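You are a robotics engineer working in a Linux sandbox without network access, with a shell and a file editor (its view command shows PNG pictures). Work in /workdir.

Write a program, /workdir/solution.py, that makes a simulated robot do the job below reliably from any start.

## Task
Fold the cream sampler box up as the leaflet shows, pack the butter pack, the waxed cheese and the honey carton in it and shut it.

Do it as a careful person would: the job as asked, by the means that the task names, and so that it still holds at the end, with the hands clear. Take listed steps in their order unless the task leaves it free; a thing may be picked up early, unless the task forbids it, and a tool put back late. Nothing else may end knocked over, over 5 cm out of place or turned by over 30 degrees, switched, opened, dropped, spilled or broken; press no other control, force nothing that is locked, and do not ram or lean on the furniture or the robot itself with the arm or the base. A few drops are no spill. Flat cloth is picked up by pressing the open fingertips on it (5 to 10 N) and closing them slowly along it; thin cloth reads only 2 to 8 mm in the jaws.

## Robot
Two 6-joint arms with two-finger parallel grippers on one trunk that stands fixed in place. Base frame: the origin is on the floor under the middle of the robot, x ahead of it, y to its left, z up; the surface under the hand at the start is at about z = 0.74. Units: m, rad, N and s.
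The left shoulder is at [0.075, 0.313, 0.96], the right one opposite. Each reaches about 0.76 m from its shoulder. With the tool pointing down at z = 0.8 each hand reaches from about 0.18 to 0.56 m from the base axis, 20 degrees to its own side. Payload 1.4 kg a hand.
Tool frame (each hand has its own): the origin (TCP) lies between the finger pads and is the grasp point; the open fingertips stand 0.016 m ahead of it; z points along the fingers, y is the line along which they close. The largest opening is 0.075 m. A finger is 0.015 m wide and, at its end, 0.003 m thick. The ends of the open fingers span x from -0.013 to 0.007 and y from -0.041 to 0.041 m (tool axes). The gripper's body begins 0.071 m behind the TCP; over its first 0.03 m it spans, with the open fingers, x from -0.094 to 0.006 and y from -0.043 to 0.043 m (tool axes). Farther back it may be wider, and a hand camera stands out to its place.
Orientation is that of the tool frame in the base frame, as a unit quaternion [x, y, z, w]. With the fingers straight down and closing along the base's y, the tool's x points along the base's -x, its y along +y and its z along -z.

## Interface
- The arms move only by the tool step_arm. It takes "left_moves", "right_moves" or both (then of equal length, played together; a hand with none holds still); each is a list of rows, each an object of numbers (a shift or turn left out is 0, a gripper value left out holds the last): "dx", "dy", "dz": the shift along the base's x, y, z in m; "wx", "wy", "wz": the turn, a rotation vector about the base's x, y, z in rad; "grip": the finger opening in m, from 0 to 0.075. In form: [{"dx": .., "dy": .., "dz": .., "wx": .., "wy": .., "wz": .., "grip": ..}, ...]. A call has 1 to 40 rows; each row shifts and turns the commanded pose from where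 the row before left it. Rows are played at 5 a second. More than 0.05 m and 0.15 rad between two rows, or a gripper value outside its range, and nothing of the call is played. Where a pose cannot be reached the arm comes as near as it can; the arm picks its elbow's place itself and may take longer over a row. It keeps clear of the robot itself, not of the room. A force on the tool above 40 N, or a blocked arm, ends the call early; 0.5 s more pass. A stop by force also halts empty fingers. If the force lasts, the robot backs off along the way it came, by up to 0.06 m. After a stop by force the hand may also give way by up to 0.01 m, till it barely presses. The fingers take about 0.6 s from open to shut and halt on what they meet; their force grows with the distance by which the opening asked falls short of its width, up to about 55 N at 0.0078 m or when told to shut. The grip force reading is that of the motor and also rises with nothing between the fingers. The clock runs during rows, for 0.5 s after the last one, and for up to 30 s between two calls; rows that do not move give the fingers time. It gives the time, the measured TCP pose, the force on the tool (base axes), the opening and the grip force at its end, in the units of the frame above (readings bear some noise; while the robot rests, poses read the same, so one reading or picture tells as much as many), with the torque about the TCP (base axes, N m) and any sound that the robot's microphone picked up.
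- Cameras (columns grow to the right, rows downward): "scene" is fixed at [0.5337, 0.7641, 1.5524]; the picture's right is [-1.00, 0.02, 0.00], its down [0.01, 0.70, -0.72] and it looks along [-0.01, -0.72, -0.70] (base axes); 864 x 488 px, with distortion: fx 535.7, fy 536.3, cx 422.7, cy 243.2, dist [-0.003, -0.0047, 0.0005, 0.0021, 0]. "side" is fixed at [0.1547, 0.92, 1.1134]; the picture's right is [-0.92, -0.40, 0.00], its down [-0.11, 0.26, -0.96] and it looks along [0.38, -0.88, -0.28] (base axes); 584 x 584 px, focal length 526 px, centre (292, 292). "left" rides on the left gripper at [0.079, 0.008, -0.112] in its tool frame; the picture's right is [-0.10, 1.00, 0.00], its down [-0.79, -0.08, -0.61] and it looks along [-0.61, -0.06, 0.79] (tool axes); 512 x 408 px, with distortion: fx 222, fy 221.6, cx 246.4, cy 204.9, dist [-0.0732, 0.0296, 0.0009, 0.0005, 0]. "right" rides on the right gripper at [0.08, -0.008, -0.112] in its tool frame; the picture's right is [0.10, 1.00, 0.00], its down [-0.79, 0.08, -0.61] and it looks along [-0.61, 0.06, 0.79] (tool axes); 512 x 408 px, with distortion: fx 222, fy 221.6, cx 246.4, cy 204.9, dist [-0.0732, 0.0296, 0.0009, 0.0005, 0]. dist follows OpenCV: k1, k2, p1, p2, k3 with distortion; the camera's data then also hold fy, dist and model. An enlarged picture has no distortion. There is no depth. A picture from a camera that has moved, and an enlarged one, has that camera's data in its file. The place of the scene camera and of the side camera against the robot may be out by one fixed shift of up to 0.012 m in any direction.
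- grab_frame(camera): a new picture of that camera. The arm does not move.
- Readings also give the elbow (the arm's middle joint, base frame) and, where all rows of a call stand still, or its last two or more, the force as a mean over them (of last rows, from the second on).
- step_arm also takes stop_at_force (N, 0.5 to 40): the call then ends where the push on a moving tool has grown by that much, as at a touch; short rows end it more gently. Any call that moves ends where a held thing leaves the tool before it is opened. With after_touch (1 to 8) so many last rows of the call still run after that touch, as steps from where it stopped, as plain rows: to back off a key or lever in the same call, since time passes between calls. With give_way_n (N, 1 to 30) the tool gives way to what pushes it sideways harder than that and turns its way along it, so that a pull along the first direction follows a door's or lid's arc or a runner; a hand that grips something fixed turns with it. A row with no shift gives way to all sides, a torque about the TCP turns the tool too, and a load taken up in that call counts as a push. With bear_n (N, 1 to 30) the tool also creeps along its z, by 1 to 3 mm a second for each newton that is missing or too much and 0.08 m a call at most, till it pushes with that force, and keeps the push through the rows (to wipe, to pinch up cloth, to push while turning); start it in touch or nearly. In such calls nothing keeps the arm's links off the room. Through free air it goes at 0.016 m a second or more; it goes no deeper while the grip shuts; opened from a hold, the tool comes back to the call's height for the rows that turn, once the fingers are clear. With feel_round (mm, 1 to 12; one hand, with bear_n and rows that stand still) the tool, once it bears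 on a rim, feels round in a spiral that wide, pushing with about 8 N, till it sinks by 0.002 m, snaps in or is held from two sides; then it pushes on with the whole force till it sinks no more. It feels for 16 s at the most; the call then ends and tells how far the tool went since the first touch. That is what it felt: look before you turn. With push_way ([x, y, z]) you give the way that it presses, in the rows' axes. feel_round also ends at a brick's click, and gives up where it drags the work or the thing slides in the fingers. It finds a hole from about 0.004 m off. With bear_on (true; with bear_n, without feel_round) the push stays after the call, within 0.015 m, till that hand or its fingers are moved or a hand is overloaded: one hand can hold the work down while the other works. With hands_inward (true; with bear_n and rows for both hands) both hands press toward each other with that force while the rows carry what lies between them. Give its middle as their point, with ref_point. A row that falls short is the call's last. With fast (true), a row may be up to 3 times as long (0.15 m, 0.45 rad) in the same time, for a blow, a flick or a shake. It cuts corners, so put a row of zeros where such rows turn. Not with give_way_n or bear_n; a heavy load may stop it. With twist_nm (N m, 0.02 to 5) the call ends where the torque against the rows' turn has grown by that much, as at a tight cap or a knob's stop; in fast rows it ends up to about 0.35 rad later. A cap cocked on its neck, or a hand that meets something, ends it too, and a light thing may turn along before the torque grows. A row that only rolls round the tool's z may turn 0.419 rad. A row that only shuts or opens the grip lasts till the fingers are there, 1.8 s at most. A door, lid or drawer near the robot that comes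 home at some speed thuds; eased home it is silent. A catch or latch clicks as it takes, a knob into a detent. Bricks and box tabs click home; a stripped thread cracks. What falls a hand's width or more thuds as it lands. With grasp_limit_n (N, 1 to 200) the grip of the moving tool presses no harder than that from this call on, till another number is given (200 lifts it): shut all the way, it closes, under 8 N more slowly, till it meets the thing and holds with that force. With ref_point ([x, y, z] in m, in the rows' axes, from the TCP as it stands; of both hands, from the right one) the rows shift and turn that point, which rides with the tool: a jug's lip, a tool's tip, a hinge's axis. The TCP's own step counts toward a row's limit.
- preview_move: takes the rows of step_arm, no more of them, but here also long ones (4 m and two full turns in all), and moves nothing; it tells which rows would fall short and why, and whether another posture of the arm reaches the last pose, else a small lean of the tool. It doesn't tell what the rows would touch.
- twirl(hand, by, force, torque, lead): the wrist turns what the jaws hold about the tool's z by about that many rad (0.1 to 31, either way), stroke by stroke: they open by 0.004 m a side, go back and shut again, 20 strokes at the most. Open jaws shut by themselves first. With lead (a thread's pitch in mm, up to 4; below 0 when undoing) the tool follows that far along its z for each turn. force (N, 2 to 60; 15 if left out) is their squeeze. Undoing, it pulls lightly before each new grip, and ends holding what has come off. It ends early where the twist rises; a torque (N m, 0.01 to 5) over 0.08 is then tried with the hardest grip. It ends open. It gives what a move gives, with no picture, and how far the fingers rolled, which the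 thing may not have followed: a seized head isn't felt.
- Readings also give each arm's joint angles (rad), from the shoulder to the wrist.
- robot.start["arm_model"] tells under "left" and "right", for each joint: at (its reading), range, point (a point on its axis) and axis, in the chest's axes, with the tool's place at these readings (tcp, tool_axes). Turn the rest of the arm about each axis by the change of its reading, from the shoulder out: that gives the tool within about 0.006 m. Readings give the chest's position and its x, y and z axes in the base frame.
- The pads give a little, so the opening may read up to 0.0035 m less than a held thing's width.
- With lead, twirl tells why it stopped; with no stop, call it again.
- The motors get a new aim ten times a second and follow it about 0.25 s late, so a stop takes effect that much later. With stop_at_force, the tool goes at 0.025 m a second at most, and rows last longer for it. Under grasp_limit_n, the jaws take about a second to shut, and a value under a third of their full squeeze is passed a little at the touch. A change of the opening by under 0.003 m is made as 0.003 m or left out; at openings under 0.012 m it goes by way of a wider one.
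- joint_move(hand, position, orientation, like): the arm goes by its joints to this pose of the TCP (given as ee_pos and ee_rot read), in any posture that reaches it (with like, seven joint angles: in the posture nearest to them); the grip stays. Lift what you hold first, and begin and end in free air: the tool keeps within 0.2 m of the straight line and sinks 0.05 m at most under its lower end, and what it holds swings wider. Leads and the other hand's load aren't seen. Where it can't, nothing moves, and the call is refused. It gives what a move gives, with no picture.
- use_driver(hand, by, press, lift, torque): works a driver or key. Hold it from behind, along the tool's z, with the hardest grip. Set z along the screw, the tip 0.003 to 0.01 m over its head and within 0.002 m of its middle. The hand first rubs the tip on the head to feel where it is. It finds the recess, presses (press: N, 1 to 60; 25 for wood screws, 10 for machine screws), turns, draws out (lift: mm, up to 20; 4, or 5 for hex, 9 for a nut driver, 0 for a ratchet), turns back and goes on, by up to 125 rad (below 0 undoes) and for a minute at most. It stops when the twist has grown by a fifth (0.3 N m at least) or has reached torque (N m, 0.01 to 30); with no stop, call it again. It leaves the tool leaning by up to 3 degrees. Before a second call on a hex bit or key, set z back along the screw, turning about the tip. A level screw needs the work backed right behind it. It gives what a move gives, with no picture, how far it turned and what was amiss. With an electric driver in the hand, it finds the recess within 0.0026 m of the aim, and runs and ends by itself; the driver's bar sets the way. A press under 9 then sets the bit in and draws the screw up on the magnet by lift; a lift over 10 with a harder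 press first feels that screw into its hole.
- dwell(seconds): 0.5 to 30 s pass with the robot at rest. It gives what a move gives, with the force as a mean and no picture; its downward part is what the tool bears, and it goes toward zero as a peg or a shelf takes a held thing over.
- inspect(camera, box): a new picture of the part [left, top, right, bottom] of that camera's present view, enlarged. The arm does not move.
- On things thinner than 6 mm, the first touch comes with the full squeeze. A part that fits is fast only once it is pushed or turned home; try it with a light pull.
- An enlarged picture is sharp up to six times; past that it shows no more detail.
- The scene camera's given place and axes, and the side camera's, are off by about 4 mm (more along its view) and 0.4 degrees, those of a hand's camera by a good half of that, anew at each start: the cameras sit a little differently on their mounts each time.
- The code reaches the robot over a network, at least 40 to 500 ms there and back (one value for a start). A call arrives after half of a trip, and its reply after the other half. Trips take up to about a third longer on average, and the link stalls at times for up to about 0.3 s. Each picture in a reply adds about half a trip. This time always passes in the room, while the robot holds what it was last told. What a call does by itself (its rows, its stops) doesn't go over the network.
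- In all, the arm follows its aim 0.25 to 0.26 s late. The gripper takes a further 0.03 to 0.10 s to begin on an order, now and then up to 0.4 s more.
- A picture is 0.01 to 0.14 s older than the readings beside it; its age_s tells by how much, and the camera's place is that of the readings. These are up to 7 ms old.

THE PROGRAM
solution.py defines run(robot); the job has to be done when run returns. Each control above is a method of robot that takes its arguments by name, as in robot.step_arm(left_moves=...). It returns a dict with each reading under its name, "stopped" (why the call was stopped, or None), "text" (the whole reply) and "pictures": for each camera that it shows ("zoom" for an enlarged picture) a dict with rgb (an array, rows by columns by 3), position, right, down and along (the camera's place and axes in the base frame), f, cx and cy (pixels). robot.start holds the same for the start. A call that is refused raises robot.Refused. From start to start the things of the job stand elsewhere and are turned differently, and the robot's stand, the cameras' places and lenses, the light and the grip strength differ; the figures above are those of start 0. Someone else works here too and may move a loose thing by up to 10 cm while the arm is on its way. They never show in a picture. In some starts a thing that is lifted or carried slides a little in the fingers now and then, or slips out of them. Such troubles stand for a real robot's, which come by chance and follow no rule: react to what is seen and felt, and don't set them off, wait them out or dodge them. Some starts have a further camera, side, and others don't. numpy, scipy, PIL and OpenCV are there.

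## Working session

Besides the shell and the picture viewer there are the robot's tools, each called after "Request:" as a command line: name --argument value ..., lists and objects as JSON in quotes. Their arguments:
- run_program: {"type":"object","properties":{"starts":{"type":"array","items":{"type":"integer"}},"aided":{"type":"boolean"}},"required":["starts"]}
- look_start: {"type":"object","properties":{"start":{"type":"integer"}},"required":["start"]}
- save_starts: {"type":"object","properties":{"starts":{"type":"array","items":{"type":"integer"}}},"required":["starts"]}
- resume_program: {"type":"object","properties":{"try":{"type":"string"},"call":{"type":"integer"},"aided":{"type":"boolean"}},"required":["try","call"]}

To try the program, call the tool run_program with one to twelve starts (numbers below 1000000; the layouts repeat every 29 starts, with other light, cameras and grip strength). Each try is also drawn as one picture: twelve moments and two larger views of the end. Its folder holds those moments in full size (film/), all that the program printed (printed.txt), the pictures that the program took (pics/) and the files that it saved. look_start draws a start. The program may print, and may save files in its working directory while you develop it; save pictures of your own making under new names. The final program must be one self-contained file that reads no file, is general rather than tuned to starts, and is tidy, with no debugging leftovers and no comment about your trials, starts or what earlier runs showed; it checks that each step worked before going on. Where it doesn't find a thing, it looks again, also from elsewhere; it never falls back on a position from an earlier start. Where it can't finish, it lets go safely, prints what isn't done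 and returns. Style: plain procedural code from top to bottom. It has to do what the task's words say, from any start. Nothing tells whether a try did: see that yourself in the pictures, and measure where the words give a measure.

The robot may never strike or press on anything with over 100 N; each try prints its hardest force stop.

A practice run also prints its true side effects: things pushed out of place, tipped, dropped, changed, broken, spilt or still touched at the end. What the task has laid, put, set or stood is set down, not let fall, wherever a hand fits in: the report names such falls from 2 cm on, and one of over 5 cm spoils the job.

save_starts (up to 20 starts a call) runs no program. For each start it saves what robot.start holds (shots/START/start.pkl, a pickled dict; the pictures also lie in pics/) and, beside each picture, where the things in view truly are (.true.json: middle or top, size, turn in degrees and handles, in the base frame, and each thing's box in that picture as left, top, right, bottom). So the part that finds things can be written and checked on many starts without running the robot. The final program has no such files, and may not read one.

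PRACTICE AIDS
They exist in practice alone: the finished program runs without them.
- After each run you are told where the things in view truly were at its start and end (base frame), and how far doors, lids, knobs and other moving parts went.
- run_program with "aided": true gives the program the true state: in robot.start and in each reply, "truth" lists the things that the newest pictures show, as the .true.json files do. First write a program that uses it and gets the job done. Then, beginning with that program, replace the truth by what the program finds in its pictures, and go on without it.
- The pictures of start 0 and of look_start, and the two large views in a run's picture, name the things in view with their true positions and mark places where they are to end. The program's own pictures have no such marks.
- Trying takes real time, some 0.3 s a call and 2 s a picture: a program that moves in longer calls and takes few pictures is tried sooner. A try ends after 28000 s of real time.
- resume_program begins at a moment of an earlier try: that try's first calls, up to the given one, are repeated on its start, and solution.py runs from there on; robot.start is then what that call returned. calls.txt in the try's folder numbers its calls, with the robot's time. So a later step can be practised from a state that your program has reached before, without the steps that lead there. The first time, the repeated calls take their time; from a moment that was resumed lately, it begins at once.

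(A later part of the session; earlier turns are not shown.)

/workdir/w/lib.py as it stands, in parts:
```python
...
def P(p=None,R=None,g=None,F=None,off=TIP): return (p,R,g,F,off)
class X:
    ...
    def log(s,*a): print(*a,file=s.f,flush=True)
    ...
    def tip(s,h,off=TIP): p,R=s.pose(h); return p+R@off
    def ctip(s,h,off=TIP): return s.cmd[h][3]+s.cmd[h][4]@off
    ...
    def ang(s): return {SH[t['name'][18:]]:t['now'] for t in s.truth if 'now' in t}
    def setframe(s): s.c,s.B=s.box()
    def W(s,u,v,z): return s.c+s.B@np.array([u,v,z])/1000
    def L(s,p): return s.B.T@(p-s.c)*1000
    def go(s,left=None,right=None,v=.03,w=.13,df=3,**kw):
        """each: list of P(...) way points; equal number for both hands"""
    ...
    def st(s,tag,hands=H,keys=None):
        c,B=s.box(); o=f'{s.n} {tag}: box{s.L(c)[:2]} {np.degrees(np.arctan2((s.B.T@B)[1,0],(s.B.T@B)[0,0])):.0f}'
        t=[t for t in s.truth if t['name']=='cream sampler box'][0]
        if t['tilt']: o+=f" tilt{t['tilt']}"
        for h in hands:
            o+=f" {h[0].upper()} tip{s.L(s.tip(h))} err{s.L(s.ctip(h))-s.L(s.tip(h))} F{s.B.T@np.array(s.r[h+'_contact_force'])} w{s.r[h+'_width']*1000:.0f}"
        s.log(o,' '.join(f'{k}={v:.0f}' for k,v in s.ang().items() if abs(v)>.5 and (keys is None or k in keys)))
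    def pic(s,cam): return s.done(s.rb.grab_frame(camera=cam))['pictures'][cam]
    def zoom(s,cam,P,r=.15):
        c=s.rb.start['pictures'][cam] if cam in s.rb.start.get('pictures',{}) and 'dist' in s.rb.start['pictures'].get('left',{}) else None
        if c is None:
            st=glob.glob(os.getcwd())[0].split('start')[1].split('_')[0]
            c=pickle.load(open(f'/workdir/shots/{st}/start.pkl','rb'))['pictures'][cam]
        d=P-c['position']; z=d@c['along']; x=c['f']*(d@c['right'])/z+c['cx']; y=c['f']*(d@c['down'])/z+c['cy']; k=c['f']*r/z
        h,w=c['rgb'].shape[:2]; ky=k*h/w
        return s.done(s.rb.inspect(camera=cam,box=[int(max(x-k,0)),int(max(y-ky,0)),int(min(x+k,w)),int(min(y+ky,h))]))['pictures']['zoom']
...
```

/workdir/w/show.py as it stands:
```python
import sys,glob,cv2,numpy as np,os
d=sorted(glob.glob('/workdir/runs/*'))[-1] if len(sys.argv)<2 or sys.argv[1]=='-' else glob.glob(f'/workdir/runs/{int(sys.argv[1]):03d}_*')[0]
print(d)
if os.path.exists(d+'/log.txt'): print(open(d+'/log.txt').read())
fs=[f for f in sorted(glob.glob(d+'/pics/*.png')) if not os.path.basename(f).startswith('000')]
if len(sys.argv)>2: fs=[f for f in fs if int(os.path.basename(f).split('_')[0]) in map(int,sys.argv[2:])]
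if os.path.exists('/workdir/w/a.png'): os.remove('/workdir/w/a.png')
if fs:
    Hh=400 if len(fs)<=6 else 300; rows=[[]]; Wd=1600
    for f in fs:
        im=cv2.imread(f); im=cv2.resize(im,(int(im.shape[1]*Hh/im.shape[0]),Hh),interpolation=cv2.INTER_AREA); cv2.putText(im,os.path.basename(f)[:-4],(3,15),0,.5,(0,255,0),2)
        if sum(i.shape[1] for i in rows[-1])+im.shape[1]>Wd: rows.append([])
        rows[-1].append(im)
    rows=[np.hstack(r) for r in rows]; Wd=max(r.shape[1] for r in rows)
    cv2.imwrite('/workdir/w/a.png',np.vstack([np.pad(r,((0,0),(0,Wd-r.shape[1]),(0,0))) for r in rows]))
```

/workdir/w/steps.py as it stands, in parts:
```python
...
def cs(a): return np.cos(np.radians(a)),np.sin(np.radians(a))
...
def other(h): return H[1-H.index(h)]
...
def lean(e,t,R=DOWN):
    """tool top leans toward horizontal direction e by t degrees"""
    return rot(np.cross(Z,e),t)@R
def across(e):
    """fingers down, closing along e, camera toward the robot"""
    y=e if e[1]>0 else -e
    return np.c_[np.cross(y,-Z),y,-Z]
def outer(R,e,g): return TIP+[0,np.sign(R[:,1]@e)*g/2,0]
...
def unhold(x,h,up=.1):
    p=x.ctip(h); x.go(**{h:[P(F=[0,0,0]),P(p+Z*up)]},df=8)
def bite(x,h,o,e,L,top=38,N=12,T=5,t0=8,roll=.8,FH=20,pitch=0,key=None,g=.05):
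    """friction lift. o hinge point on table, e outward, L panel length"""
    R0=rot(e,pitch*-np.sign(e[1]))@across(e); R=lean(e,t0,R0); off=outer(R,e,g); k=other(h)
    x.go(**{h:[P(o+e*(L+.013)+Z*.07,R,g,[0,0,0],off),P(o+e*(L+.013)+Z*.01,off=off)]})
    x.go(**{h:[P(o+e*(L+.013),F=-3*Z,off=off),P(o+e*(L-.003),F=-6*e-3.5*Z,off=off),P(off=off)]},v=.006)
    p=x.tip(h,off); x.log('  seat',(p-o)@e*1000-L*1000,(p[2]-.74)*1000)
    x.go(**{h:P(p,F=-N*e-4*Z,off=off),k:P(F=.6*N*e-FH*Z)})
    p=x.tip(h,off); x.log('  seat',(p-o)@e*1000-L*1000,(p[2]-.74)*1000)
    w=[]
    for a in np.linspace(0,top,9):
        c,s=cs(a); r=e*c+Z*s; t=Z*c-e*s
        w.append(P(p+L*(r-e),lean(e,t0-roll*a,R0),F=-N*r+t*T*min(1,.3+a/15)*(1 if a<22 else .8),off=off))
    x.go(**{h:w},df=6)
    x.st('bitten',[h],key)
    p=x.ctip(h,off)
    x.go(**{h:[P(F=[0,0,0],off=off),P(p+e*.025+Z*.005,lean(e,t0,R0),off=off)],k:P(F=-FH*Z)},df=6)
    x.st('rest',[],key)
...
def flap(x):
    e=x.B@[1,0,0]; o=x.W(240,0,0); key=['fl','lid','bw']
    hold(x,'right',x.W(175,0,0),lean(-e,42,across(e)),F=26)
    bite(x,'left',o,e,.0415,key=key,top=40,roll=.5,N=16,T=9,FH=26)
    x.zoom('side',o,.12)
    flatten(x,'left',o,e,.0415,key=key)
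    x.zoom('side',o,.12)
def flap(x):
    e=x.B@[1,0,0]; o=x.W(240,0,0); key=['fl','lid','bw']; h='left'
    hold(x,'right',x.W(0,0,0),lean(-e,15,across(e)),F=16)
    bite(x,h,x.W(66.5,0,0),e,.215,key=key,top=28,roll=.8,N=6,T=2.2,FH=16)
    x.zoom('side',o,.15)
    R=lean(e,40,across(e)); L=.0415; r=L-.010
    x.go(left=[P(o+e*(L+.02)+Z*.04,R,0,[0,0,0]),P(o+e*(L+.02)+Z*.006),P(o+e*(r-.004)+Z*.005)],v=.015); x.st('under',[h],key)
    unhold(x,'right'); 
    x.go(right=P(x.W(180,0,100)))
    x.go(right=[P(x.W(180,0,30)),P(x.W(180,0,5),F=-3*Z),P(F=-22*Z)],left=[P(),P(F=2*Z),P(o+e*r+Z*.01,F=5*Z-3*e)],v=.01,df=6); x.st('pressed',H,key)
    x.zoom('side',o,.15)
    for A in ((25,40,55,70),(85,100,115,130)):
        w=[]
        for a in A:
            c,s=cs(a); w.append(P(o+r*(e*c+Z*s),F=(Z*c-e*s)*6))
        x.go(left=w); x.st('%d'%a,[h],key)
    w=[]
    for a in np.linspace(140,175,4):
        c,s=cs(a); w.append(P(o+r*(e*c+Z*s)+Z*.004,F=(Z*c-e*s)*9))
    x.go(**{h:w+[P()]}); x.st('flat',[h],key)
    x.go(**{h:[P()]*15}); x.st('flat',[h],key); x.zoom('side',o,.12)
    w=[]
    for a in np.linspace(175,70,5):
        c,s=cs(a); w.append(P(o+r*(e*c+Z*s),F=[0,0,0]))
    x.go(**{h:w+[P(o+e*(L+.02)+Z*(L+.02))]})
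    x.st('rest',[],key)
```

View /workdir/w/a.png

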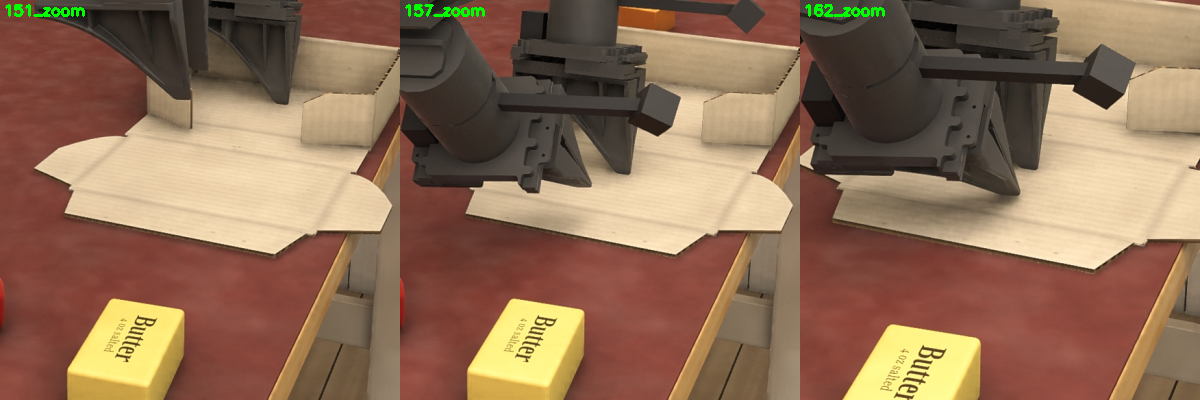

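```bash
cd /workdir; sed -i 's/top=28,roll=.8,N=6,T=2.2,FH=16/top=28,roll=.8,N=12,T=2.5,FH=20/; s/hold(x,.right.,x.W(0,0,0),lean(-e,15,across(e)),F=16)/hold(x,"right",x.W(-10,0,0),lean(-e,15,across(e)),F=20)/' w/steps.py; tail -25 w/steps.py | head -5
```

```text
    e=x.B@[1,0,0]; o=x.W(240,0,0); key=['fl','lid','bw']; h='left'
    hold(x,"right",x.W(-10,0,0),lean(-e,15,across(e)),F=20)
    bite(x,h,x.W(66.5,0,0),e,.215,key=key,top=28,roll=.8,N=12,T=2.5,FH=20)
    x.zoom('side',o,.15)
    R=lean(e,40,across(e)); L=.0415; r=L-.010
```

Request:
resume_program --try "030_start0" --call 102 --aided true

```text
start 0: the program ran to its end; ended at 266 s after 21 calls; force stops 0; side effects: none; picture: runs/033_start0/film.png
truly, at the start (base frame, m): cream sampler box middle [0.39, 0.058, 0.741], turned -91.0 degrees; butter pack middle [0.53, 0.231, 0.756], turned 123.0 degrees; cream sampler box inside top [0.392, 0.058, 0.743], turned -91.0 degrees; waxed cheese middle [0.478, 0.353, 0.756], turned -108.0 degrees; honey carton middle [0.494, -0.32, 0.756], turned 81.0 degrees; cream sampler box right front ear middle [0.295, -0.067, 0.741], turned to -0.0 degrees (shut 90.0, open 0.0); cream sampler box right side middle [0.387, -0.069, 0.741], turned to 0.0 degrees (shut 90.0, open 0.0); cream sampler box front wall middle [0.298, 0.06, 0.741], turned to -0.0 degrees (shut 90.0, open 0.0); cream sampler box wall top middle [0.269, 0.061, 0.741], turned to -0.0 degrees (shut 90.0, open 0.0); cream sampler box right back ear middle [0.479, -0.07, 0.741], turned to 0.0 degrees (shut 90.0, open 0.0); cream sampler box inner wall middle [0.241, 0.061, 0.741], turned to -0.0 degrees (shut 90.0, open 0.0); cream sampler box back wall middle [0.482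, 0.056, 0.741], turned to -0.0 degrees (shut 90.0, open 0.0); cream sampler box right lid wing middle [0.57, -0.061, 0.741], turned to 0.0 degrees (shut 90.0, open 0.0); cream sampler box left front ear middle [0.3, 0.187, 0.741], turned to -0.0 degrees (shut 90.0, open 0.0); cream sampler box left side middle [0.393, 0.185, 0.741], turned to 0.0 degrees (shut 90.0, open 0.0); cream sampler box lid middle [0.569, 0.055, 0.741], turned to -0.0 degrees (shut 90.0, open 0.0)
truly, at the end (base frame, m): cream sampler box middle [0.393, -0.089, 0.742], turned -1.0 degrees; butter pack middle [0.356, 0.387, 0.756], turned 95.0 degrees; cream sampler box inside top [0.393, -0.087, 0.743], turned -1.0 degrees; waxed cheese middle [0.475, 0.369, 0.756], turned -124.0 degrees; honey carton middle [0.494, -0.32, 0.756], turned 81.0 degrees; cream sampler box lid flap middle [0.399, 0.173, 0.742], turned to 0.3 degrees (shut 90.0, open 0.0); cream sampler box lid middle [0.397, 0.09, 0.741], turned to 0.0 degrees (shut 90.0, open 0.0); cream sampler box back wall middle [0.395, 0.003, 0.742], turned to -0.0 degrees (shut 90.0, open 0.0); cream sampler box right back ear middle [0.471, -0.014, 0.767], turned to 62.4 degrees (shut 90.0, open 0.0); cream sampler box left back ear middle [0.32, -0.015, 0.767], turned to 71.7 degrees (shut 90.0, open 0.0); cream sampler box right lid wing middle [0.513, 0.091, 0.742], turned to 0.1 degrees (shut 90.0, open 0.0); cream sampler box left lid wing middle [0.281, 0.096, 0.742], turned to 0.2 degrees (shut 90.0, open 0.0); cream sampler box right side middle [0.495, -0.091, 0.767], turned to 89.2 degrees (shut 90.0, open 0.0); cream sampler box left side middle [0.291, -0.087, 0.767], turned to 89.2 degrees (shut 90.0, open 0.0); cream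 sampler box wall top middle [0.392, -0.152, 0.793], turned to 90.2 degrees (shut 90.0, open 0.0); cream sampler box inner wall middle [0.392, -0.149, 0.767], turned to 88.9 degrees (shut 90.0, open 0.0)
truly, parts that move: cream sampler box right front ear turns from 90 (shut) to 0 (open) degrees: -0 at the start, -0 to -0 on the way, -0 at the end; cream sampler box right side turns from 90 (shut) to 0 (open) degrees: 0 at the start, 0 to 89.2 on the way, 89.2 at the end; cream sampler box front wall turns from 90 (shut) to 0 (open) degrees: -0 at the start, -0 to 89.4 on the way, 89.4 at the end; cream sampler box wall top turns from 90 (shut) to 0 (open) degrees: -0 at the start, -0 to 90.3 on the way, 90.2 at the end; cream sampler box right back ear turns from 90 (shut) to 0 (open) degrees: 0 at the start, 0 to 62.4 on the way, 62.4 at the end; cream sampler box inner wall turns from 90 (shut) to 0 (open) degrees: -0 at the start, -0 to 88.9 on the way, 88.9 at the end; cream sampler box back wall turns from 90 (shut) to 0 (open) degrees: -0 at the start, -0 to 0.2 on the way, -0 at the end; cream sampler box right lid wing turns from 90 (shut) to 0 (open) degrees: 0 at the start, 0 to 0.1 on the way, 0.1 at the end
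```

```bash
cd /workdir; python w/show.py
```

```text
/workdir/runs/033_start0
  seat -6.783046560951703 0.08525056713959422
  seat -10.410201356714111 0.2443137879020174
109 bitten: box[0. 0.] 0 L tip[147.1 -11.4  88.6] err[74.7 12.9  6.4] F[ 4.6  5.1 -1.2] w50 
110 rest: box[0. 0.] 0 
112 under: box[0. 0.] 0 L tip[280.3  -3.6   6. ] err[-12.8   3.6  -1. ] F[ 7.8 -0.8  4.8] w0 
115 pressed: box[-10.    0.8] 0 L tip[250.7   0.1  28.8] err[ 20.8  -0.1 -18.8] F[ 0.3 -0.6  0.5] w0 R tip[171.4   4.9   1.4] err[ 8.6 -4.9  3.6] F[-2.2  3.1 21.7] w0 
117 70: box[-10.    0.8] 0 L tip[225.9   3.   45.1] err[ 24.9  -3.  -15.5] F[-0.3 -0.6  0.4] w0 
118 130: box[-10.    0.8] 0 L tip[206.8   1.1  24.3] err[12.9 -1.1 -0.2] F[1.1 1.8 1.1] w0 
119 flat: box[-10.    0.8] 0 L tip[209.2   5.1   5.6] err[-0.6 -5.1  1.1] F[0.9 2.2 8.4] w0 
120 flat: box[-10.    0.8] 0 L tip[209.1   5.1   5.6] err[-0.5 -5.1  1.1] F[1.5 1.9 9.3] w0 
122 rest: box[-10.    0.8] 0 
123 end: box[-10.    0.8] 0 Rbe=62 Lbe=72 Rs=89 Ls=89 wt=90 iw=89
```

```bash
cd /workdir; cat > solution.py <<'E'
import sys; sys.path.insert(0,'/workdir/w')
from steps import *
def run(robot):
    x=X(robot,(33,108)); x.setframe()
    key=['fl','lid','bw']; h='left'; e=x.B@[1,0,0]; g=.05
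    R=lean(e,8,across(e)); off=outer(R,e,g); p=x.ctip(h,off); x.log(x.L(p),x.L(x.tip(h,off)))
    x.zoom('side',x.W(281,0,5),.035); x.pic('left')
    for dz,T in ((0,-1),(0,1),(.002,2),(.004,2.5),(.008,2.5),(.014,2.5),(.02,2.5)):
        x.go(left=[P(p+Z*dz,F=-12*e+T*Z,off=off),P(off=off)]); x.log(x.L(x.tip(h,off)),x.r['left_contact_force'],{k:v for k,v in x.ang().items() if k in key})
        if dz in(.002,.008): x.zoom('side',x.W(281,0,5),.035)
E
```

```text
(no output)
```

Request:
resume_program --try "033_start0" --call 108 --aided true

```text
start 0: the program ran to its end; ended at 245 s after 11 calls; force stops 0; side effects: sampler is still touched; sampler flap is still touched; picture: runs/034_start0/film.png
truly, at the start (base frame, m): cream sampler box middle [0.39, 0.058, 0.741], turned -91.0 degrees; butter pack middle [0.53, 0.231, 0.756], turned 123.0 degrees; cream sampler box inside top [0.392, 0.058, 0.743], turned -91.0 degrees; waxed cheese middle [0.478, 0.353, 0.756], turned -108.0 degrees; honey carton middle [0.494, -0.32, 0.756], turned 81.0 degrees; cream sampler box right front ear middle [0.295, -0.067, 0.741], turned to -0.0 degrees (shut 90.0, open 0.0); cream sampler box right side middle [0.387, -0.069, 0.741], turned to 0.0 degrees (shut 90.0, open 0.0); cream sampler box front wall middle [0.298, 0.06, 0.741], turned to -0.0 degrees (shut 90.0, open 0.0); cream sampler box wall top middle [0.269, 0.061, 0.741], turned to -0.0 degrees (shut 90.0, open 0.0); cream sampler box right back ear middle [0.479, -0.07, 0.741], turned to 0.0 degrees (shut 90.0, open 0.0); cream sampler box inner wall middle [0.241, 0.061, 0.741], turned to -0.0 degrees (shut 90.0, open 0.0); cream sampler box back wall middle [0.482, 0.056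, 0.741], turned to -0.0 degrees (shut 90.0, open 0.0); cream sampler box right lid wing middle [0.57, -0.061, 0.741], turned to 0.0 degrees (shut 90.0, open 0.0); cream sampler box left front ear middle [0.3, 0.187, 0.741], turned to -0.0 degrees (shut 90.0, open 0.0); cream sampler box left side middle [0.393, 0.185, 0.741], turned to 0.0 degrees (shut 90.0, open 0.0); cream sampler box lid middle [0.569, 0.055, 0.741], turned to -0.0 degrees (shut 90.0, open 0.0)
truly, at the end (base frame, m): cream sampler box middle [0.394, -0.079, 0.741], turned -1.0 degrees; butter pack middle [0.356, 0.387, 0.756], turned 95.0 degrees; cream sampler box inside top [0.394, -0.077, 0.743], turned -1.0 degrees; waxed cheese middle [0.475, 0.369, 0.756], turned -124.0 degrees; honey carton middle [0.494, -0.32, 0.756], turned 81.0 degrees; cream sampler box lid flap middle [0.399, 0.182, 0.76], turned to 0.7 degrees (shut 90.0, open 0.0); cream sampler box inner wall middle [0.393, -0.139, 0.767], turned to 88.9 degrees (shut 90.0, open 0.0); cream sampler box front wall middle [0.393, -0.146, 0.767], turned to 89.4 degrees (shut 90.0, open 0.0); cream sampler box wall top middle [0.393, -0.143, 0.793], turned to 90.3 degrees (shut 90.0, open 0.0); cream sampler box lid middle [0.398, 0.1, 0.75], turned to 4.8 degrees (shut 90.0, open 0.0); cream sampler box left side middle [0.292, -0.077, 0.767], turned to 89.2 degrees (shut 90.0, open 0.0); cream sampler box right side middle [0.496, -0.081, 0.767], turned to 89.2 degrees (shut 90.0, open 0.0); cream sampler box back wall middle [0.396, 0.013, 0.742], turned to 1.9 degrees (shut 90.0, open 0.0); cream sampler box left back ear middle [0.321, -0.005, 0.767], turned to 71.8 degrees (shut 90.0, open 0.0); cream sampler box right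 back ear middle [0.472, -0.004, 0.767], turned to 62.2 degrees (shut 90.0, open 0.0); cream sampler box left lid wing middle [0.282, 0.105, 0.751], turned to 0.1 degrees (shut 90.0, open 0.0)
truly, parts that move: cream sampler box right front ear turns from 90 (shut) to 0 (open) degrees: -0 at the start, -0 to -0 on the way, -0 at the end; cream sampler box right side turns from 90 (shut) to 0 (open) degrees: 0 at the start, 0 to 89.2 on the way, 89.2 at the end; cream sampler box front wall turns from 90 (shut) to 0 (open) degrees: -0 at the start, -0 to 89.4 on the way, 89.4 at the end; cream sampler box wall top turns from 90 (shut) to 0 (open) degrees: -0 at the start, -0 to 90.3 on the way, 90.3 at the end; cream sampler box right back ear turns from 90 (shut) to 0 (open) degrees: 0 at the start, 0 to 62.2 on the way, 62.2 at the end; cream sampler box inner wall turns from 90 (shut) to 0 (open) degrees: -0 at the start, -0 to 88.9 on the way, 88.9 at the end; cream sampler box back wall turns from 90 (shut) to 0 (open) degrees: -0 at the start, -0 to 1.9 on the way, 1.9 at the end; cream sampler box right lid wing turns from 90 (shut) to 0 (open) degrees: 0 at the start, 0 to 0.1 on the way, 0.1 at the end
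```

```bash
cd /workdir; python w/show.py
```

```text
/workdir/runs/034_start0
[274.7   1.9   0.1] [271.1   1.5   0.2]
[271.2   1.5   0.9] [-1.0, 13.6, 0.6] {'fl': -0.0, 'lid': -0.0, 'bw': 0.1}
[271.2   1.3   1.8] [-1.7, 12.8, 0.4] {'fl': -0.0, 'lid': -0.0, 'bw': 0.2}
[271.    1.1   2.2] [1.4, 12.1, -1.0] {'fl': -0.0, 'lid': -0.0, 'bw': 0.2}
[271.2   1.3   4.5] [-0.3, 11.3, -1.0] {'fl': -0.0, 'lid': 0.5, 'bw': 0.5}
[271.    1.3   9.2] [1.7, 11.6, 0.0] {'fl': -0.0, 'lid': 1.6, 'bw': 0.9}
[270.9   1.5  15.9] [-1.0, 12.5, 0.2] {'fl': -0.0, 'lid': 3.1, 'bw': 1.6}
[269.9   1.4  22.9] [0.2, 11.1, -0.2] {'fl': 0.7, 'lid': 4.8, 'bw': 1.9}
```

View /workdir/w/a.png

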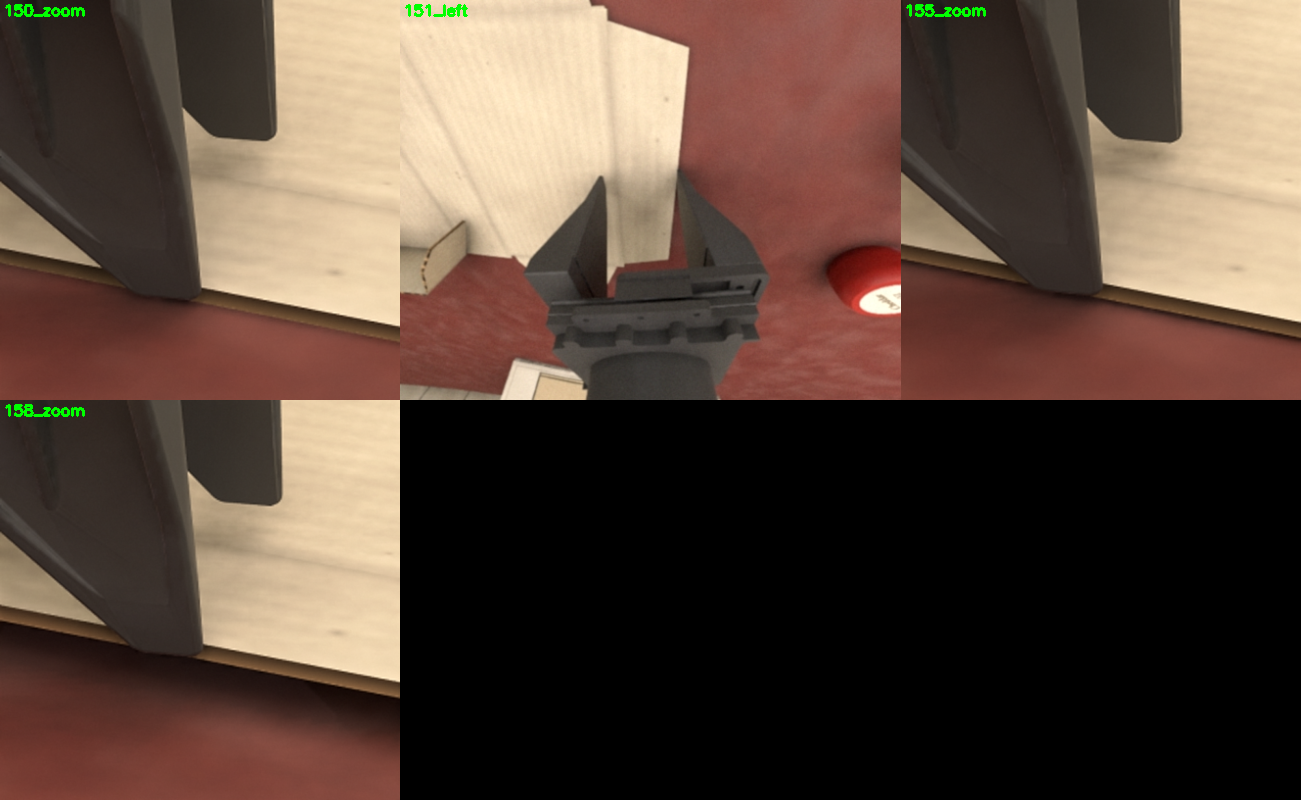

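```bash
cd /workdir
python - <<'E'
s=open('/workdir/w/steps.py').read()
s=s.replace("""    for a in np.linspace(0,top,9):
        c,s=cs(a); r=e*c+Z*s; t=Z*c-e*s
        w.append(P(p+L*(r-e),lean(e,t0-roll*a,R0),F=-N*r+t*T*min(1,.3+a/15)*(1 if a<22 else .8),off=off))
""","""    w.append(P(p,F=-N*e-Z,off=off)); arc=np.cumsum([0,.001,.002,.002,.003,.003,.004,.004]+[.005]*30); arc=np.degrees(arc/L)
    for i,a in enumerate(list(arc[arc<top])+[top]):
        c,s=cs(a); r=e*c+Z*s; t=Z*c-e*s
        w.append(P(p+L*(r-e),lean(e,t0-roll*a,R0),F=-N*r+t*min(T,1+i*.7)*(1 if a<22 else .8),off=off))
""")
open('/workdir/w/steps.py','w').write(s)
E
cat > solution.py <<'E'
import sys; sys.path.insert(0,'/workdir/w')
from steps import *
def run(robot):
    x=X(robot,(30,102)); x.setframe()
    x.go(left=P(x.W(330,0,120)))
    flap(x)
    unhold(x,'right'); x.st('end',[])
E
```

```text
(no output)
```

Request:
resume_program --try "030_start0" --call 102 --aided true

```text
start 0: the program ran to its end; ended at 269 s after 21 calls; force stops 0; side effects: none; picture: runs/035_start0/film.png
truly, at the start (base frame, m): cream sampler box middle [0.39, 0.058, 0.741], turned -91.0 degrees; butter pack middle [0.53, 0.231, 0.756], turned 123.0 degrees; cream sampler box inside top [0.392, 0.058, 0.743], turned -91.0 degrees; waxed cheese middle [0.478, 0.353, 0.756], turned -108.0 degrees; honey carton middle [0.494, -0.32, 0.756], turned 81.0 degrees; cream sampler box right front ear middle [0.295, -0.067, 0.741], turned to -0.0 degrees (shut 90.0, open 0.0); cream sampler box right side middle [0.387, -0.069, 0.741], turned to 0.0 degrees (shut 90.0, open 0.0); cream sampler box front wall middle [0.298, 0.06, 0.741], turned to -0.0 degrees (shut 90.0, open 0.0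); cream sampler box wall top middle [0.269, 0.061, 0.741], turned to -0.0 degrees (shut 90.0, open 0.0); cream sampler box right back ear middle [0.479, -0.07, 0.741], turned to 0.0 degrees (shut 90.0, open 0.0); cream sampler box inner wall middle [0.241, 0.061, 0.741], turned to -0.0 degrees (shut 90.0, open 0.0); cream sampler box back wall middle [0.482, 0.056, 0.741], turned to -0.0 degrees (shut 90.0, open 0.0); cream sampler box right lid wing middle [0.57, -0.061, 0.741], turned to 0.0 degrees (shut 90.0, open 0.0); cream sampler box left front ear middle [0.3, 0.187, 0.741], turned to -0.0 degrees (shut 90.0, open 0.0); cream sampler box left side middle [0.393, 0.185, 0.741], turned to 0.0 degrees (shut 90.0, open 0.0); cream sampler box lid middle [0.569, 0.055, 0.741], turned to -0.0 degrees (shut 90.0, open 0.0)
truly, at the end (base frame, m): cream sampler box middle [0.394, -0.08, 0.742], turned -1.0 degrees; butter pack middle [0.356, 0.387, 0.756], turned 95.0 degrees; cream sampler box inside top [0.394, -0.078, 0.743], turned -1.0 degrees; waxed cheese middle [0.475, 0.369, 0.756], turned -124.0 degrees; honey carton middle [0.494, -0.32, 0.756], turned 81.0 degrees; cream sampler box lid flap middle [0.399, 0.182, 0.742], turned to 0.1 degrees (shut 90.0, open 0.0); cream sampler box lid middle [0.397, 0.1, 0.741], turned to 0.0 degrees (shut 90.0, open 0.0); cream sampler box back wall middle [0.396, 0.013, 0.742], turned to -0.1 degrees (shut 90.0, open 0.0); cream sampler box right back ear middle [0.472, -0.005, 0.767], turned to 62.3 degrees (shut 90.0, open 0.0); cream sampler box left back ear middle [0.321, -0.006, 0.767], turned to 71.8 degrees (shut 90.0, open 0.0); cream sampler box left lid wing middle [0.281, 0.104, 0.742], turned to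 0.2 degrees (shut 90.0, open 0.0); cream sampler box right lid wing middle [0.513, 0.1, 0.742], turned to 0.2 degrees (shut 90.0, open 0.0); cream sampler box left side middle [0.292, -0.078, 0.767], turned to 89.2 degrees (shut 90.0, open 0.0); cream sampler box right side middle [0.496, -0.081, 0.767], turned to 89.2 degrees (shut 90.0, open 0.0); cream sampler box wall top middle [0.393, -0.143, 0.793], turned to 90.2 degrees (shut 90.0, open 0.0); cream sampler box inner wall middle [0.393, -0.139, 0.767], turned to 89.0 degrees (shut 90.0, open 0.0)
truly, parts that move: cream sampler box right front ear turns from 90 (shut) to 0 (open) degrees: -0 at the start, -0 to 89.6 on the way, 89.6 at the end; cream sampler box right side turns from 90 (shut) to 0 (open) degrees: 0 at the start, 0 to 89.2 on the way, 89.2 at the end; cream sampler box front wall turns from 90 (shut) to 0 (open) degrees: -0 at the start, -0 to 89.4 on the way, 89.4 at the end; cream sampler box wall top turns from 90 (shut) to 0 (open) degrees: -0 at the start, -0 to 90.3 on the way, 90.2 at the end; cream sampler box right back ear turns from 90 (shut) to 0 (open) degrees: 0 at the start, 0 to 62.3 on the way, 62.3 at the end; cream sampler box inner wall turns from 90 (shut) to 0 (open) degrees: -0 at the start, -0 to 89 on the way, 89 at the end; cream sampler box back wall turns from 90 (shut) to 0 (open) degrees: -0 at the start, -0.1 to 0.2 on the way, -0.1 at the end; cream sampler box right lid wing turns from 90 (shut) to 0 (open) degrees: 0 at the start, 0 to 0.2 on the way, 0.2 at the end
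```

```bash
cd /workdir; python w/show.py
```

```text
/workdir/runs/035_start0
  seat -6.943818025241399 0.1291069120945565
  seat -10.39003903375658 0.38073932819415734
109 bitten: box[0. 0.] 0 L tip[147.1 -12.9  90.3] err[74.6 14.5  4.8] F[ 2.2  1.4 -0.8] w50 
110 rest: box[0. 0.] 0 
112 under: box[0. 0.] 0 L tip[269.8  -4.8   7.3] err[-2.3  4.8 -2.3] F[ 1.5 -2.4  0.4] w0 
115 pressed: box[-1. -0.] 0 L tip[251.2  -0.1  28.8] err[ 20.3   0.1 -18.8] F[ 0.5 -0.3 -0.2] w0 R tip[170.1   4.1   1.2] err[ 9.9 -4.1  3.8] F[ 1.  -2.1 21.7] w0 
117 70: box[-1. -0.] 0 L tip[226.7   1.   45.6] err[ 24.1  -1.  -16. ] F[ 1.3 -2.2 -0.9] w0 
118 130: box[-1. -0.] 0 L tip[206.8   1.   25.1] err[13. -1. -1.] F[ 0.8 -1.5 -0.5] w0 
119 flat: box[-1. -0.] 0 L tip[209.2   5.5   5.7] err[-0.6 -5.5  1. ] F[0.7 1.3 9.6] w0 
120 flat: box[-1. -0.] 0 L tip[209.1   5.4   5.7] err[-0.5 -5.4  1. ] F[1.5 2.2 9. ] w0 
122 rest: box[-1. -0.] 0 
123 end: box[-1. -0.] 0 Rbe=62 Lbe=72 Ls=89 Rs=89 wt=90 iw=89
```

```bash
cd /workdir; cat > solution.py <<'E'
import sys; sys.path.insert(0,'/workdir/w')
from steps import *
def attempt(x,h,o,e,L,t0=8,N=12,T=2.5,roll=.8,step=1,still=0,g=.05,up=.02,anchor=0,pause=False,Fd=4):
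    R0=across(e); R=lean(e,t0,R0); off=outer(R,e,g); k=other(h)
    x.go(**{h:[P(o+e*(L+.013)+Z*.03,R,g,[0,0,0],off),P(o+e*(L+.013)+Z*.01,off=off)]})
    x.go(**{h:[P(o+e*(L+.013),F=-3*Z,off=off),P(o+e*(L-.003),F=-6*e-3.5*Z,off=off),P(off=off)]},v=.006)
    p=x.tip(h,off)
    x.go(**{h:P(p,F=-N*e-Fd*Z,off=off)})
    p=x.tip(h,off); s0=x.L(p)
    w=[P(p,F=-N*e-Z,off=off)]*(1+still)
    if pause: x.go(**{h:w}); w=[]
    arc=np.cumsum([0,.001,.002,.002,.003,.003,.004,.004]+[.005]*30)*step; arc=np.degrees(arc[arc<up]/L)
    for i,a in enumerate(arc):
        c,s=cs(a); r=e*c+Z*s; t=Z*c-e*s
        w.append(P(p+L*(r-e),lean(e,t0-roll*a,R0),F=-N*r+t*min(T,1+i*.7),off=off))
    x.go(**{h:w},df=6)
    A=x.ang(); res=f"seat{s0} end{x.L(x.tip(h,off))} "+' '.join(f'{k}={A.get(k)}' for k in ('fl','lid','bw'))
    x.go(**{h:[P(x.tip(h,off),F=[0,0,0],off=off),P(o+e*(L+.02)+Z*.03,R,off=off)]},df=6)
    return res
def run(robot):
    x=X(robot,(33,108)); x.setframe(); e=x.B@[1,0,0]; o=x.W(66.5,0,0)
    x.go(left=[P(F=[0,0,0]),P(x.W(300,0,30))],df=6)
    for kw in ({},dict(roll=0),dict(still=3),dict(pause=True),dict(step=.4),dict(t0=16),dict(t0=2),dict(t0=25),dict(N=8),dict(N=16),dict(T=0),dict(Fd=1),{}):
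        x.log(kw,attempt(x,'left',o,e,.215,**kw))
E
```

```text
(no output)
```

Request:
resume_program --try "033_start0" --call 108 --aided true

```text
start 0: the program ran to its end; ended at 347 s after 67 calls; force stops 0; side effects: sampler is still touched; picture: runs/036_start0/film.png
truly, at the start (base frame, m): cream sampler box middle [0.39, 0.058, 0.741], turned -91.0 degrees; butter pack middle [0.53, 0.231, 0.756], turned 123.0 degrees; cream sampler box inside top [0.392, 0.058, 0.743], turned -91.0 degrees; waxed cheese middle [0.478, 0.353, 0.756], turned -108.0 degrees; honey carton middle [0.494, -0.32, 0.756], turned 81.0 degrees; cream sampler box right front ear middle [0.295, -0.067, 0.741], turned to -0.0 degrees (shut 90.0, open 0.0); cream sampler box right side middle [0.387, -0.069, 0.741], turned to 0.0 degrees (shut 90.0, open 0.0); cream sampler box front wall middle [0.298, 0.06, 0.741], turned to -0.0 degrees (shut 90.0, open 0.0); cream sampler box wall top middle [0.269, 0.061, 0.741], turned to -0.0 degrees (shut 90.0, open 0.0); cream sampler box right back ear middle [0.479, -0.07, 0.741], turned to 0.0 degrees (shut 90.0, open 0.0); cream sampler box inner wall middle [0.241, 0.061, 0.741], turned to -0.0 degrees (shut 90.0, open 0.0); cream sampler box back wall middle [0.482, 0.056, 0.741], turned to -0.0 degrees (shut 90.0, open 0.0); cream sampler box right lid wing middle [0.57, -0.061, 0.741], turned to 0.0 degrees (shut 90.0, open 0.0); cream sampler box left front ear middle [0.3, 0.187, 0.741], turned to -0.0 degrees (shut 90.0, open 0.0); cream sampler box left side middle [0.393, 0.185, 0.741], turned to 0.0 degrees (shut 90.0, open 0.0); cream sampler box lid middle [0.569, 0.055, 0.741], turned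 to -0.0 degrees (shut 90.0, open 0.0)
truly, at the end (base frame, m): cream sampler box middle [0.394, -0.079, 0.741], turned -1.0 degrees; butter pack middle [0.356, 0.387, 0.756], turned 95.0 degrees; cream sampler box inside top [0.394, -0.078, 0.743], turned -1.0 degrees; waxed cheese middle [0.475, 0.369, 0.756], turned -124.0 degrees; honey carton middle [0.494, -0.32, 0.756], turned 81.0 degrees; cream sampler box inner wall middle [0.393, -0.139, 0.767], turned to 89.1 degrees (shut 90.0, open 0.0); cream sampler box front wall middle [0.393, -0.146, 0.767], turned to 89.4 degrees (shut 90.0, open 0.0); cream sampler box lid flap middle [0.396, 0.182, 0.742], turned to 0.3 degrees (shut 90.0, open 0.0); cream sampler box wall top middle [0.393, -0.143, 0.793], turned to 90.1 degrees (shut 90.0, open 0.0); cream sampler box left side middle [0.292, -0.079, 0.767], turned to 89.2 degrees (shut 90.0, open 0.0); cream sampler box right side middle [0.496, -0.08, 0.767], turned to 89.2 degrees (shut 90.0, open 0.0); cream sampler box lid middle [0.395, 0.1, 0.742], turned to 0.2 degrees (shut 90.0, open 0.0); cream sampler box back wall middle [0.395, 0.013, 0.741], turned to 0.0 degrees (shut 90.0, open 0.0); cream sampler box left back ear middle [0.32, -0.007, 0.767], turned to 71.7 degrees (shut 90.0, open 0.0); cream sampler box right back ear middle [0.471, -0.004, 0.767], turned to 62.3 degrees (shut 90.0, open 0.0); cream sampler box right lid wing middle [0.511, 0.102, 0.742], turned to 0.1 degrees (shut 90.0, open 0.0)
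truly, parts that move: cream sampler box right front ear turns from 90 (shut) to 0 (open) degrees: -0 at the start, -0 to -0 on the way, -0 at the end; cream sampler box right side turns from 90 (shut) to 0 (open) degrees: 0 at the start, 0 to 89.2 on the way, 89.2 at the end; cream sampler box front wall turns from 90 (shut) to 0 (open) degrees: -0 at the start, -0 to 89.4 on the way, 89.4 at the end; cream sampler box wall top turns from 90 (shut) to 0 (open) degrees: -0 at the start, -0 to 90.3 on the way, 90.1 at the end; cream sampler box right back ear turns from 90 (shut) to 0 (open) degrees: 0 at the start, 0 to 62.3 on the way, 62.3 at the end; cream sampler box inner wall turns from 90 (shut) to 0 (open) degrees: -0 at the start, -0 to 89.1 on the way, 89.1 at the end; cream sampler box back wall turns from 90 (shut) to 0 (open) degrees: -0 at the start, -0 to 2.2 on the way, 0 at the end; cream sampler box right lid wing turns from 90 (shut) to 0 (open) degrees: 0 at the start, 0 to 0.1 on the way, 0.1 at the end
```

```bash
cd /workdir; python w/show.py
```

```text
/workdir/runs/036_start0
{} seat[270.9   3.2   0.5] end[269.1   3.2  20.8] fl=0.9 lid=4.9 bw=1.4
{'roll': 0} seat[271.7   1.7   0.3] end[270.    1.6  20.3] fl=0.9 lid=4.7 bw=1.7
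{'still': 3} seat[271.5   0.9   0.5] end[269.6   1.2  19.7] fl=0.8 lid=4.8 bw=1.7
{'pause': True} seat[271.3   1.4   0.6] end[269.4   2.   18.7] fl=0.6 lid=4.4 bw=1.5
{'step': 0.4} seat[271.5   0.9   0.9] end[269.3   1.6  20.6] fl=0.5 lid=5.0 bw=1.8
{'t0': 16} seat[272.7   1.5   2.3] end[270.8   1.2  21.1] fl=0.9 lid=4.7 bw=1.3
{'t0': 2} seat[213.4  -3.6   4.9] end[135.2 -14.7  32.5] fl=0.0 lid=-0.0 bw=0.0
{'t0': 25} seat[275.1   4.7   4. ] end[215.7   7.2  40.1] fl=-0.3 lid=-0.1 bw=0.1
{'N': 8} seat[273.3   1.4   0.2] end[271.9   1.3  18.8] fl=-0.1 lid=3.7 bw=2.2
{'N': 16} seat[270.1   2.1   0.5] end[267.4   3.   19. ] fl=-0.1 lid=5.1 bw=1.2
{'T': 0} seat[270.4   2.3   0.7] end[269.2   2.6  15.2] fl=-0.1 lid=3.4 bw=1.5
{'Fd': 1} seat[270.6   2.5   1.1] end[269.    2.5  18.2] fl=0.3 lid=4.3 bw=1.4
{} seat[270.8   1.4   0.6] end[268.8   1.4  18. ] fl=0.3 lid=4.2 bw=1.5
```

```bash
cd /workdir
cat > solution.py <<'E'
import sys; sys.path.insert(0,'/workdir/w')
from steps import *
def attempt(x,h,o,e,L,t0=12,N=12,N1=12,T=2.5,roll=.8,g=.05,top=30):
    R0=across(e); R=lean(e,t0,R0); off=outer(R,e,g); k=other(h)
    x.go(**{h:[P(o+e*(L+.013)+Z*.03,R,g,[0,0,0],off),P(o+e*(L+.013)+Z*.01,off=off)]})
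    x.go(**{h:[P(o+e*(L+.013),F=-3*Z,off=off),P(o+e*(L-.003),F=-6*e-3.5*Z,off=off),P(off=off)]},v=.006)
    p=x.tip(h,off)
    x.go(**{h:P(p,F=-N*e-4*Z,off=off)})
    p=x.tip(h,off); s0=x.L(p)
    w=[P(p,F=-N*e-Z,off=off)]
    arc=np.cumsum([0,.001,.002,.002,.003,.003,.004,.004]+[.005]*30); arc=np.degrees(arc/L); arc=arc[arc<top]
    for i,a in enumerate(arc):
        c,s=cs(a); r=e*c+Z*s; t=Z*c-e*s
        w.append(P(p+L*(r-e),lean(e,t0-roll*a,R0),F=-np.interp(i,[4,8],[N,N1])*r+t*min(T,1+i*.7),off=off))
        if i>5 and i%3==0 or i==len(arc)-1:
            x.go(**{h:w},df=6); w=[]
            A=x.ang(); x.log(f"  a={a:.0f} tip{x.L(x.tip(h,off))} F{x.B.T@x.r[h+'_contact_force']}"+' '.join(f'{k}={A.get(k)}' for k in ('fl','lid','bw')))
    x.go(**{h:[P(x.tip(h,off),F=[0,0,0],off=off),P(o+e*(L+.03)+Z*.06,R,off=off)]},df=6)
    A=x.ang(); return ' '.join(f'{k}={A.get(k)}' for k in ('fl','lid','bw'))
def run(robot):
    x=X(robot,(33,108)); x.setframe(); e=x.B@[1,0,0]
    x.go(left=[P(F=[0,0,0]),P(x.W(300,0,30))],df=6)
    x.log(attempt(x,'left',x.W(66.5,0,0),e,.215,t0=8))
    x.log(attempt(x,'left',x.W(117.8,0,0),e,.1637,N1=8,roll=1,top=33))
E
```

```text
(no output)
```

Request:
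resume_program --try "033_start0" --call 108 --aided true

```text
start 0: the program ran to its end; ended at 271 s after 24 calls; force stops 0; side effects: sampler is still touched; picture: runs/037_start0/film.png
truly, at the start (base frame, m): cream sampler box middle [0.39, 0.058, 0.741], turned -91.0 degrees; butter pack middle [0.53, 0.231, 0.756], turned 123.0 degrees; cream sampler box inside top [0.392, 0.058, 0.743], turned -91.0 degrees; waxed cheese middle [0.478, 0.353, 0.756], turned -108.0 degrees; honey carton middle [0.494, -0.32, 0.756], turned 81.0 degrees; cream sampler box right front ear middle [0.295, -0.067, 0.741], turned to -0.0 degrees (shut 90.0, open 0.0); cream sampler box right side middle [0.387, -0.069, 0.741], turned to 0.0 degrees (shut 90.0, open 0.0); cream sampler box front wall middle [0.298, 0.06, 0.741], turned to -0.0 degrees (shut 90.0, open 0.0); cream sampler box wall top middle [0.269, 0.061, 0.741], turned to -0.0 degrees (shut 90.0, open 0.0); cream sampler box right back ear middle [0.479, -0.07, 0.741], turned to 0.0 degrees (shut 90.0, open 0.0); cream sampler box inner wall middle [0.241, 0.061, 0.741], turned to -0.0 degrees (shut 90.0, open 0.0); cream sampler box back wall middle [0.482, 0.056, 0.741], turned to -0.0 degrees (shut 90.0, open 0.0); cream sampler box right lid wing middle [0.57, -0.061, 0.741], turned to 0.0 degrees (shut 90.0, open 0.0); cream sampler box left front ear middle [0.3, 0.187, 0.741], turned to -0.0 degrees (shut 90.0, open 0.0); cream sampler box left side middle [0.393, 0.185, 0.741], turned to 0.0 degrees (shut 90.0, open 0.0); cream sampler box lid middle [0.569, 0.055, 0.741], turned to -0.0 degrees (shut 90.0, open 0.0)
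truly, at the end (base frame, m): cream sampler box middle [0.394, -0.078, 0.741], turned -1.0 degrees; butter pack middle [0.356, 0.387, 0.756], turned 95.0 degrees; cream sampler box inside top [0.394, -0.077, 0.743], turned -1.0 degrees; waxed cheese middle [0.475, 0.369, 0.756], turned -124.0 degrees; honey carton middle [0.494, -0.32, 0.756], turned 81.0 degrees; cream sampler box inner wall middle [0.393, -0.138, 0.767], turned to 89.0 degrees (shut 90.0, open 0.0); cream sampler box front wall middle [0.393, -0.145, 0.767], turned to 89.4 degrees (shut 90.0, open 0.0); cream sampler box wall top middle [0.393, -0.142, 0.793], turned to 90.2 degrees (shut 90.0, open 0.0); cream sampler box lid flap middle [0.399, 0.183, 0.742], turned to 0.7 degrees (shut 90.0, open 0.0); cream sampler box left side middle [0.292, -0.077, 0.767], turned to 89.2 degrees (shut 90.0, open 0.0); cream sampler box right side middle [0.496, -0.08, 0.767], turned to 89.2 degrees (shut 90.0, open 0.0); cream sampler box back wall middle [0.396, 0.014, 0.742], turned to 0.4 degrees (shut 90.0, open 0.0); cream sampler box left back ear middle [0.321, -0.005, 0.767], turned to 71.8 degrees (shut 90.0, open 0.0); cream sampler box right back ear middle [0.472, -0.003, 0.767], turned to 62.3 degrees (shut 90.0, open 0.0); cream sampler box lid middle [0.397, 0.101, 0.742], turned to -0.6 degrees (shut 90.0, open 0.0); cream sampler box left lid wing middle [0.282, 0.106, 0.742], turned to 0.1 degrees (shut 90.0, open 0.0)
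truly, parts that move: cream sampler box right front ear turns from 90 (shut) to 0 (open) degrees: -0 at the start, -0 to -0 on the way, -0 at the end; cream sampler box right side turns from 90 (shut) to 0 (open) degrees: 0 at the start, 0 to 89.2 on the way, 89.2 at the end; cream sampler box front wall turns from 90 (shut) to 0 (open) degrees: -0 at the start, -0 to 89.4 on the way, 89.4 at the end; cream sampler box wall top turns from 90 (shut) to 0 (open) degrees: -0 at the start, -0 to 90.3 on the way, 90.2 at the end; cream sampler box right back ear turns from 90 (shut) to 0 (open) degrees: 0 at the start, 0 to 62.3 on the way, 62.3 at the end; cream sampler box inner wall turns from 90 (shut) to 0 (open) degrees: -0 at the start, -0 to 89 on the way, 89 at the end; cream sampler box back wall turns from 90 (shut) to 0 (open) degrees: -0 at the start, -0 to 5.1 on the way, 0.4 at the end; cream sampler box right lid wing turns from 90 (shut) to 0 (open) degrees: 0 at the start, 0 to 0.1 on the way, 0.1 at the end
```

```bash
cd /workdir; python w/show.py
```

```text
/workdir/runs/037_start0
  a=4 tip[269.9   2.8  15.5] F[13.6  1.4 -0.5]fl=-0.0 lid=3.5 bw=1.3
  a=8 tip[267.8   3.   28.3] F[12.9 -0.1  0.2]fl=2.4 lid=7.0 bw=1.7
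  a=12 tip[264.2   3.6  43.5] F[11.9  0.2  1.3]fl=5.5 lid=11.1 bw=2.4
  a=16 tip[192.7  -6.5  57.6] F[-0.   1.9  0.1]fl=0.3 lid=-0.3 bw=0.2
  a=20 tip[185.1  -6.5  69.3] F[2.2 3.3 0.2]fl=0.3 lid=-0.3 bw=0.2
  a=24 tip[178.6  -7.3  81.4] F[ 1.2  1.4 -0.4]fl=0.3 lid=-0.3 bw=0.2
  a=28 tip[171.9  -6.3  88.3] F[3.8 5.3 0.2]fl=0.3 lid=-0.3 bw=0.2
  a=29 tip[168.7  -6.2  92.1] F[ 1.3  2.  -0.1]fl=0.3 lid=-0.3 bw=0.2
fl=0.3 lid=-0.3 bw=0.2
  a=5 tip[271.3   1.7  16.7] F[12.3  3.4  1.3]fl=0.2 lid=3.5 bw=1.6
  a=10 tip[269.6   2.3  32.6] F[9.  1.1 0.9]fl=1.6 lid=6.5 bw=3.5
  a=15 tip[265.2   2.7  47.2] F[11.6  4.1  1.2]fl=3.1 lid=9.6 bw=5.1
  a=21 tip[213.5  -4.   58.7] F[0.8 4.4 0.5]fl=0.7 lid=-0.6 bw=0.4
  a=26 tip[204.2  -7.   66.9] F[ 2.3  5.  -0.2]fl=0.7 lid=-0.6 bw=0.4
  a=31 tip[196.8  -5.8  75.5] F[-1.2 -2.  -0.8]fl=0.7 lid=-0.6 bw=0.4
  a=33 tip[193.9  -6.1  78.1] F[-1.7 -2.   0.5]fl=0.7 lid=-0.6 bw=0.4
fl=0.7 lid=-0.6 bw=0.4
```

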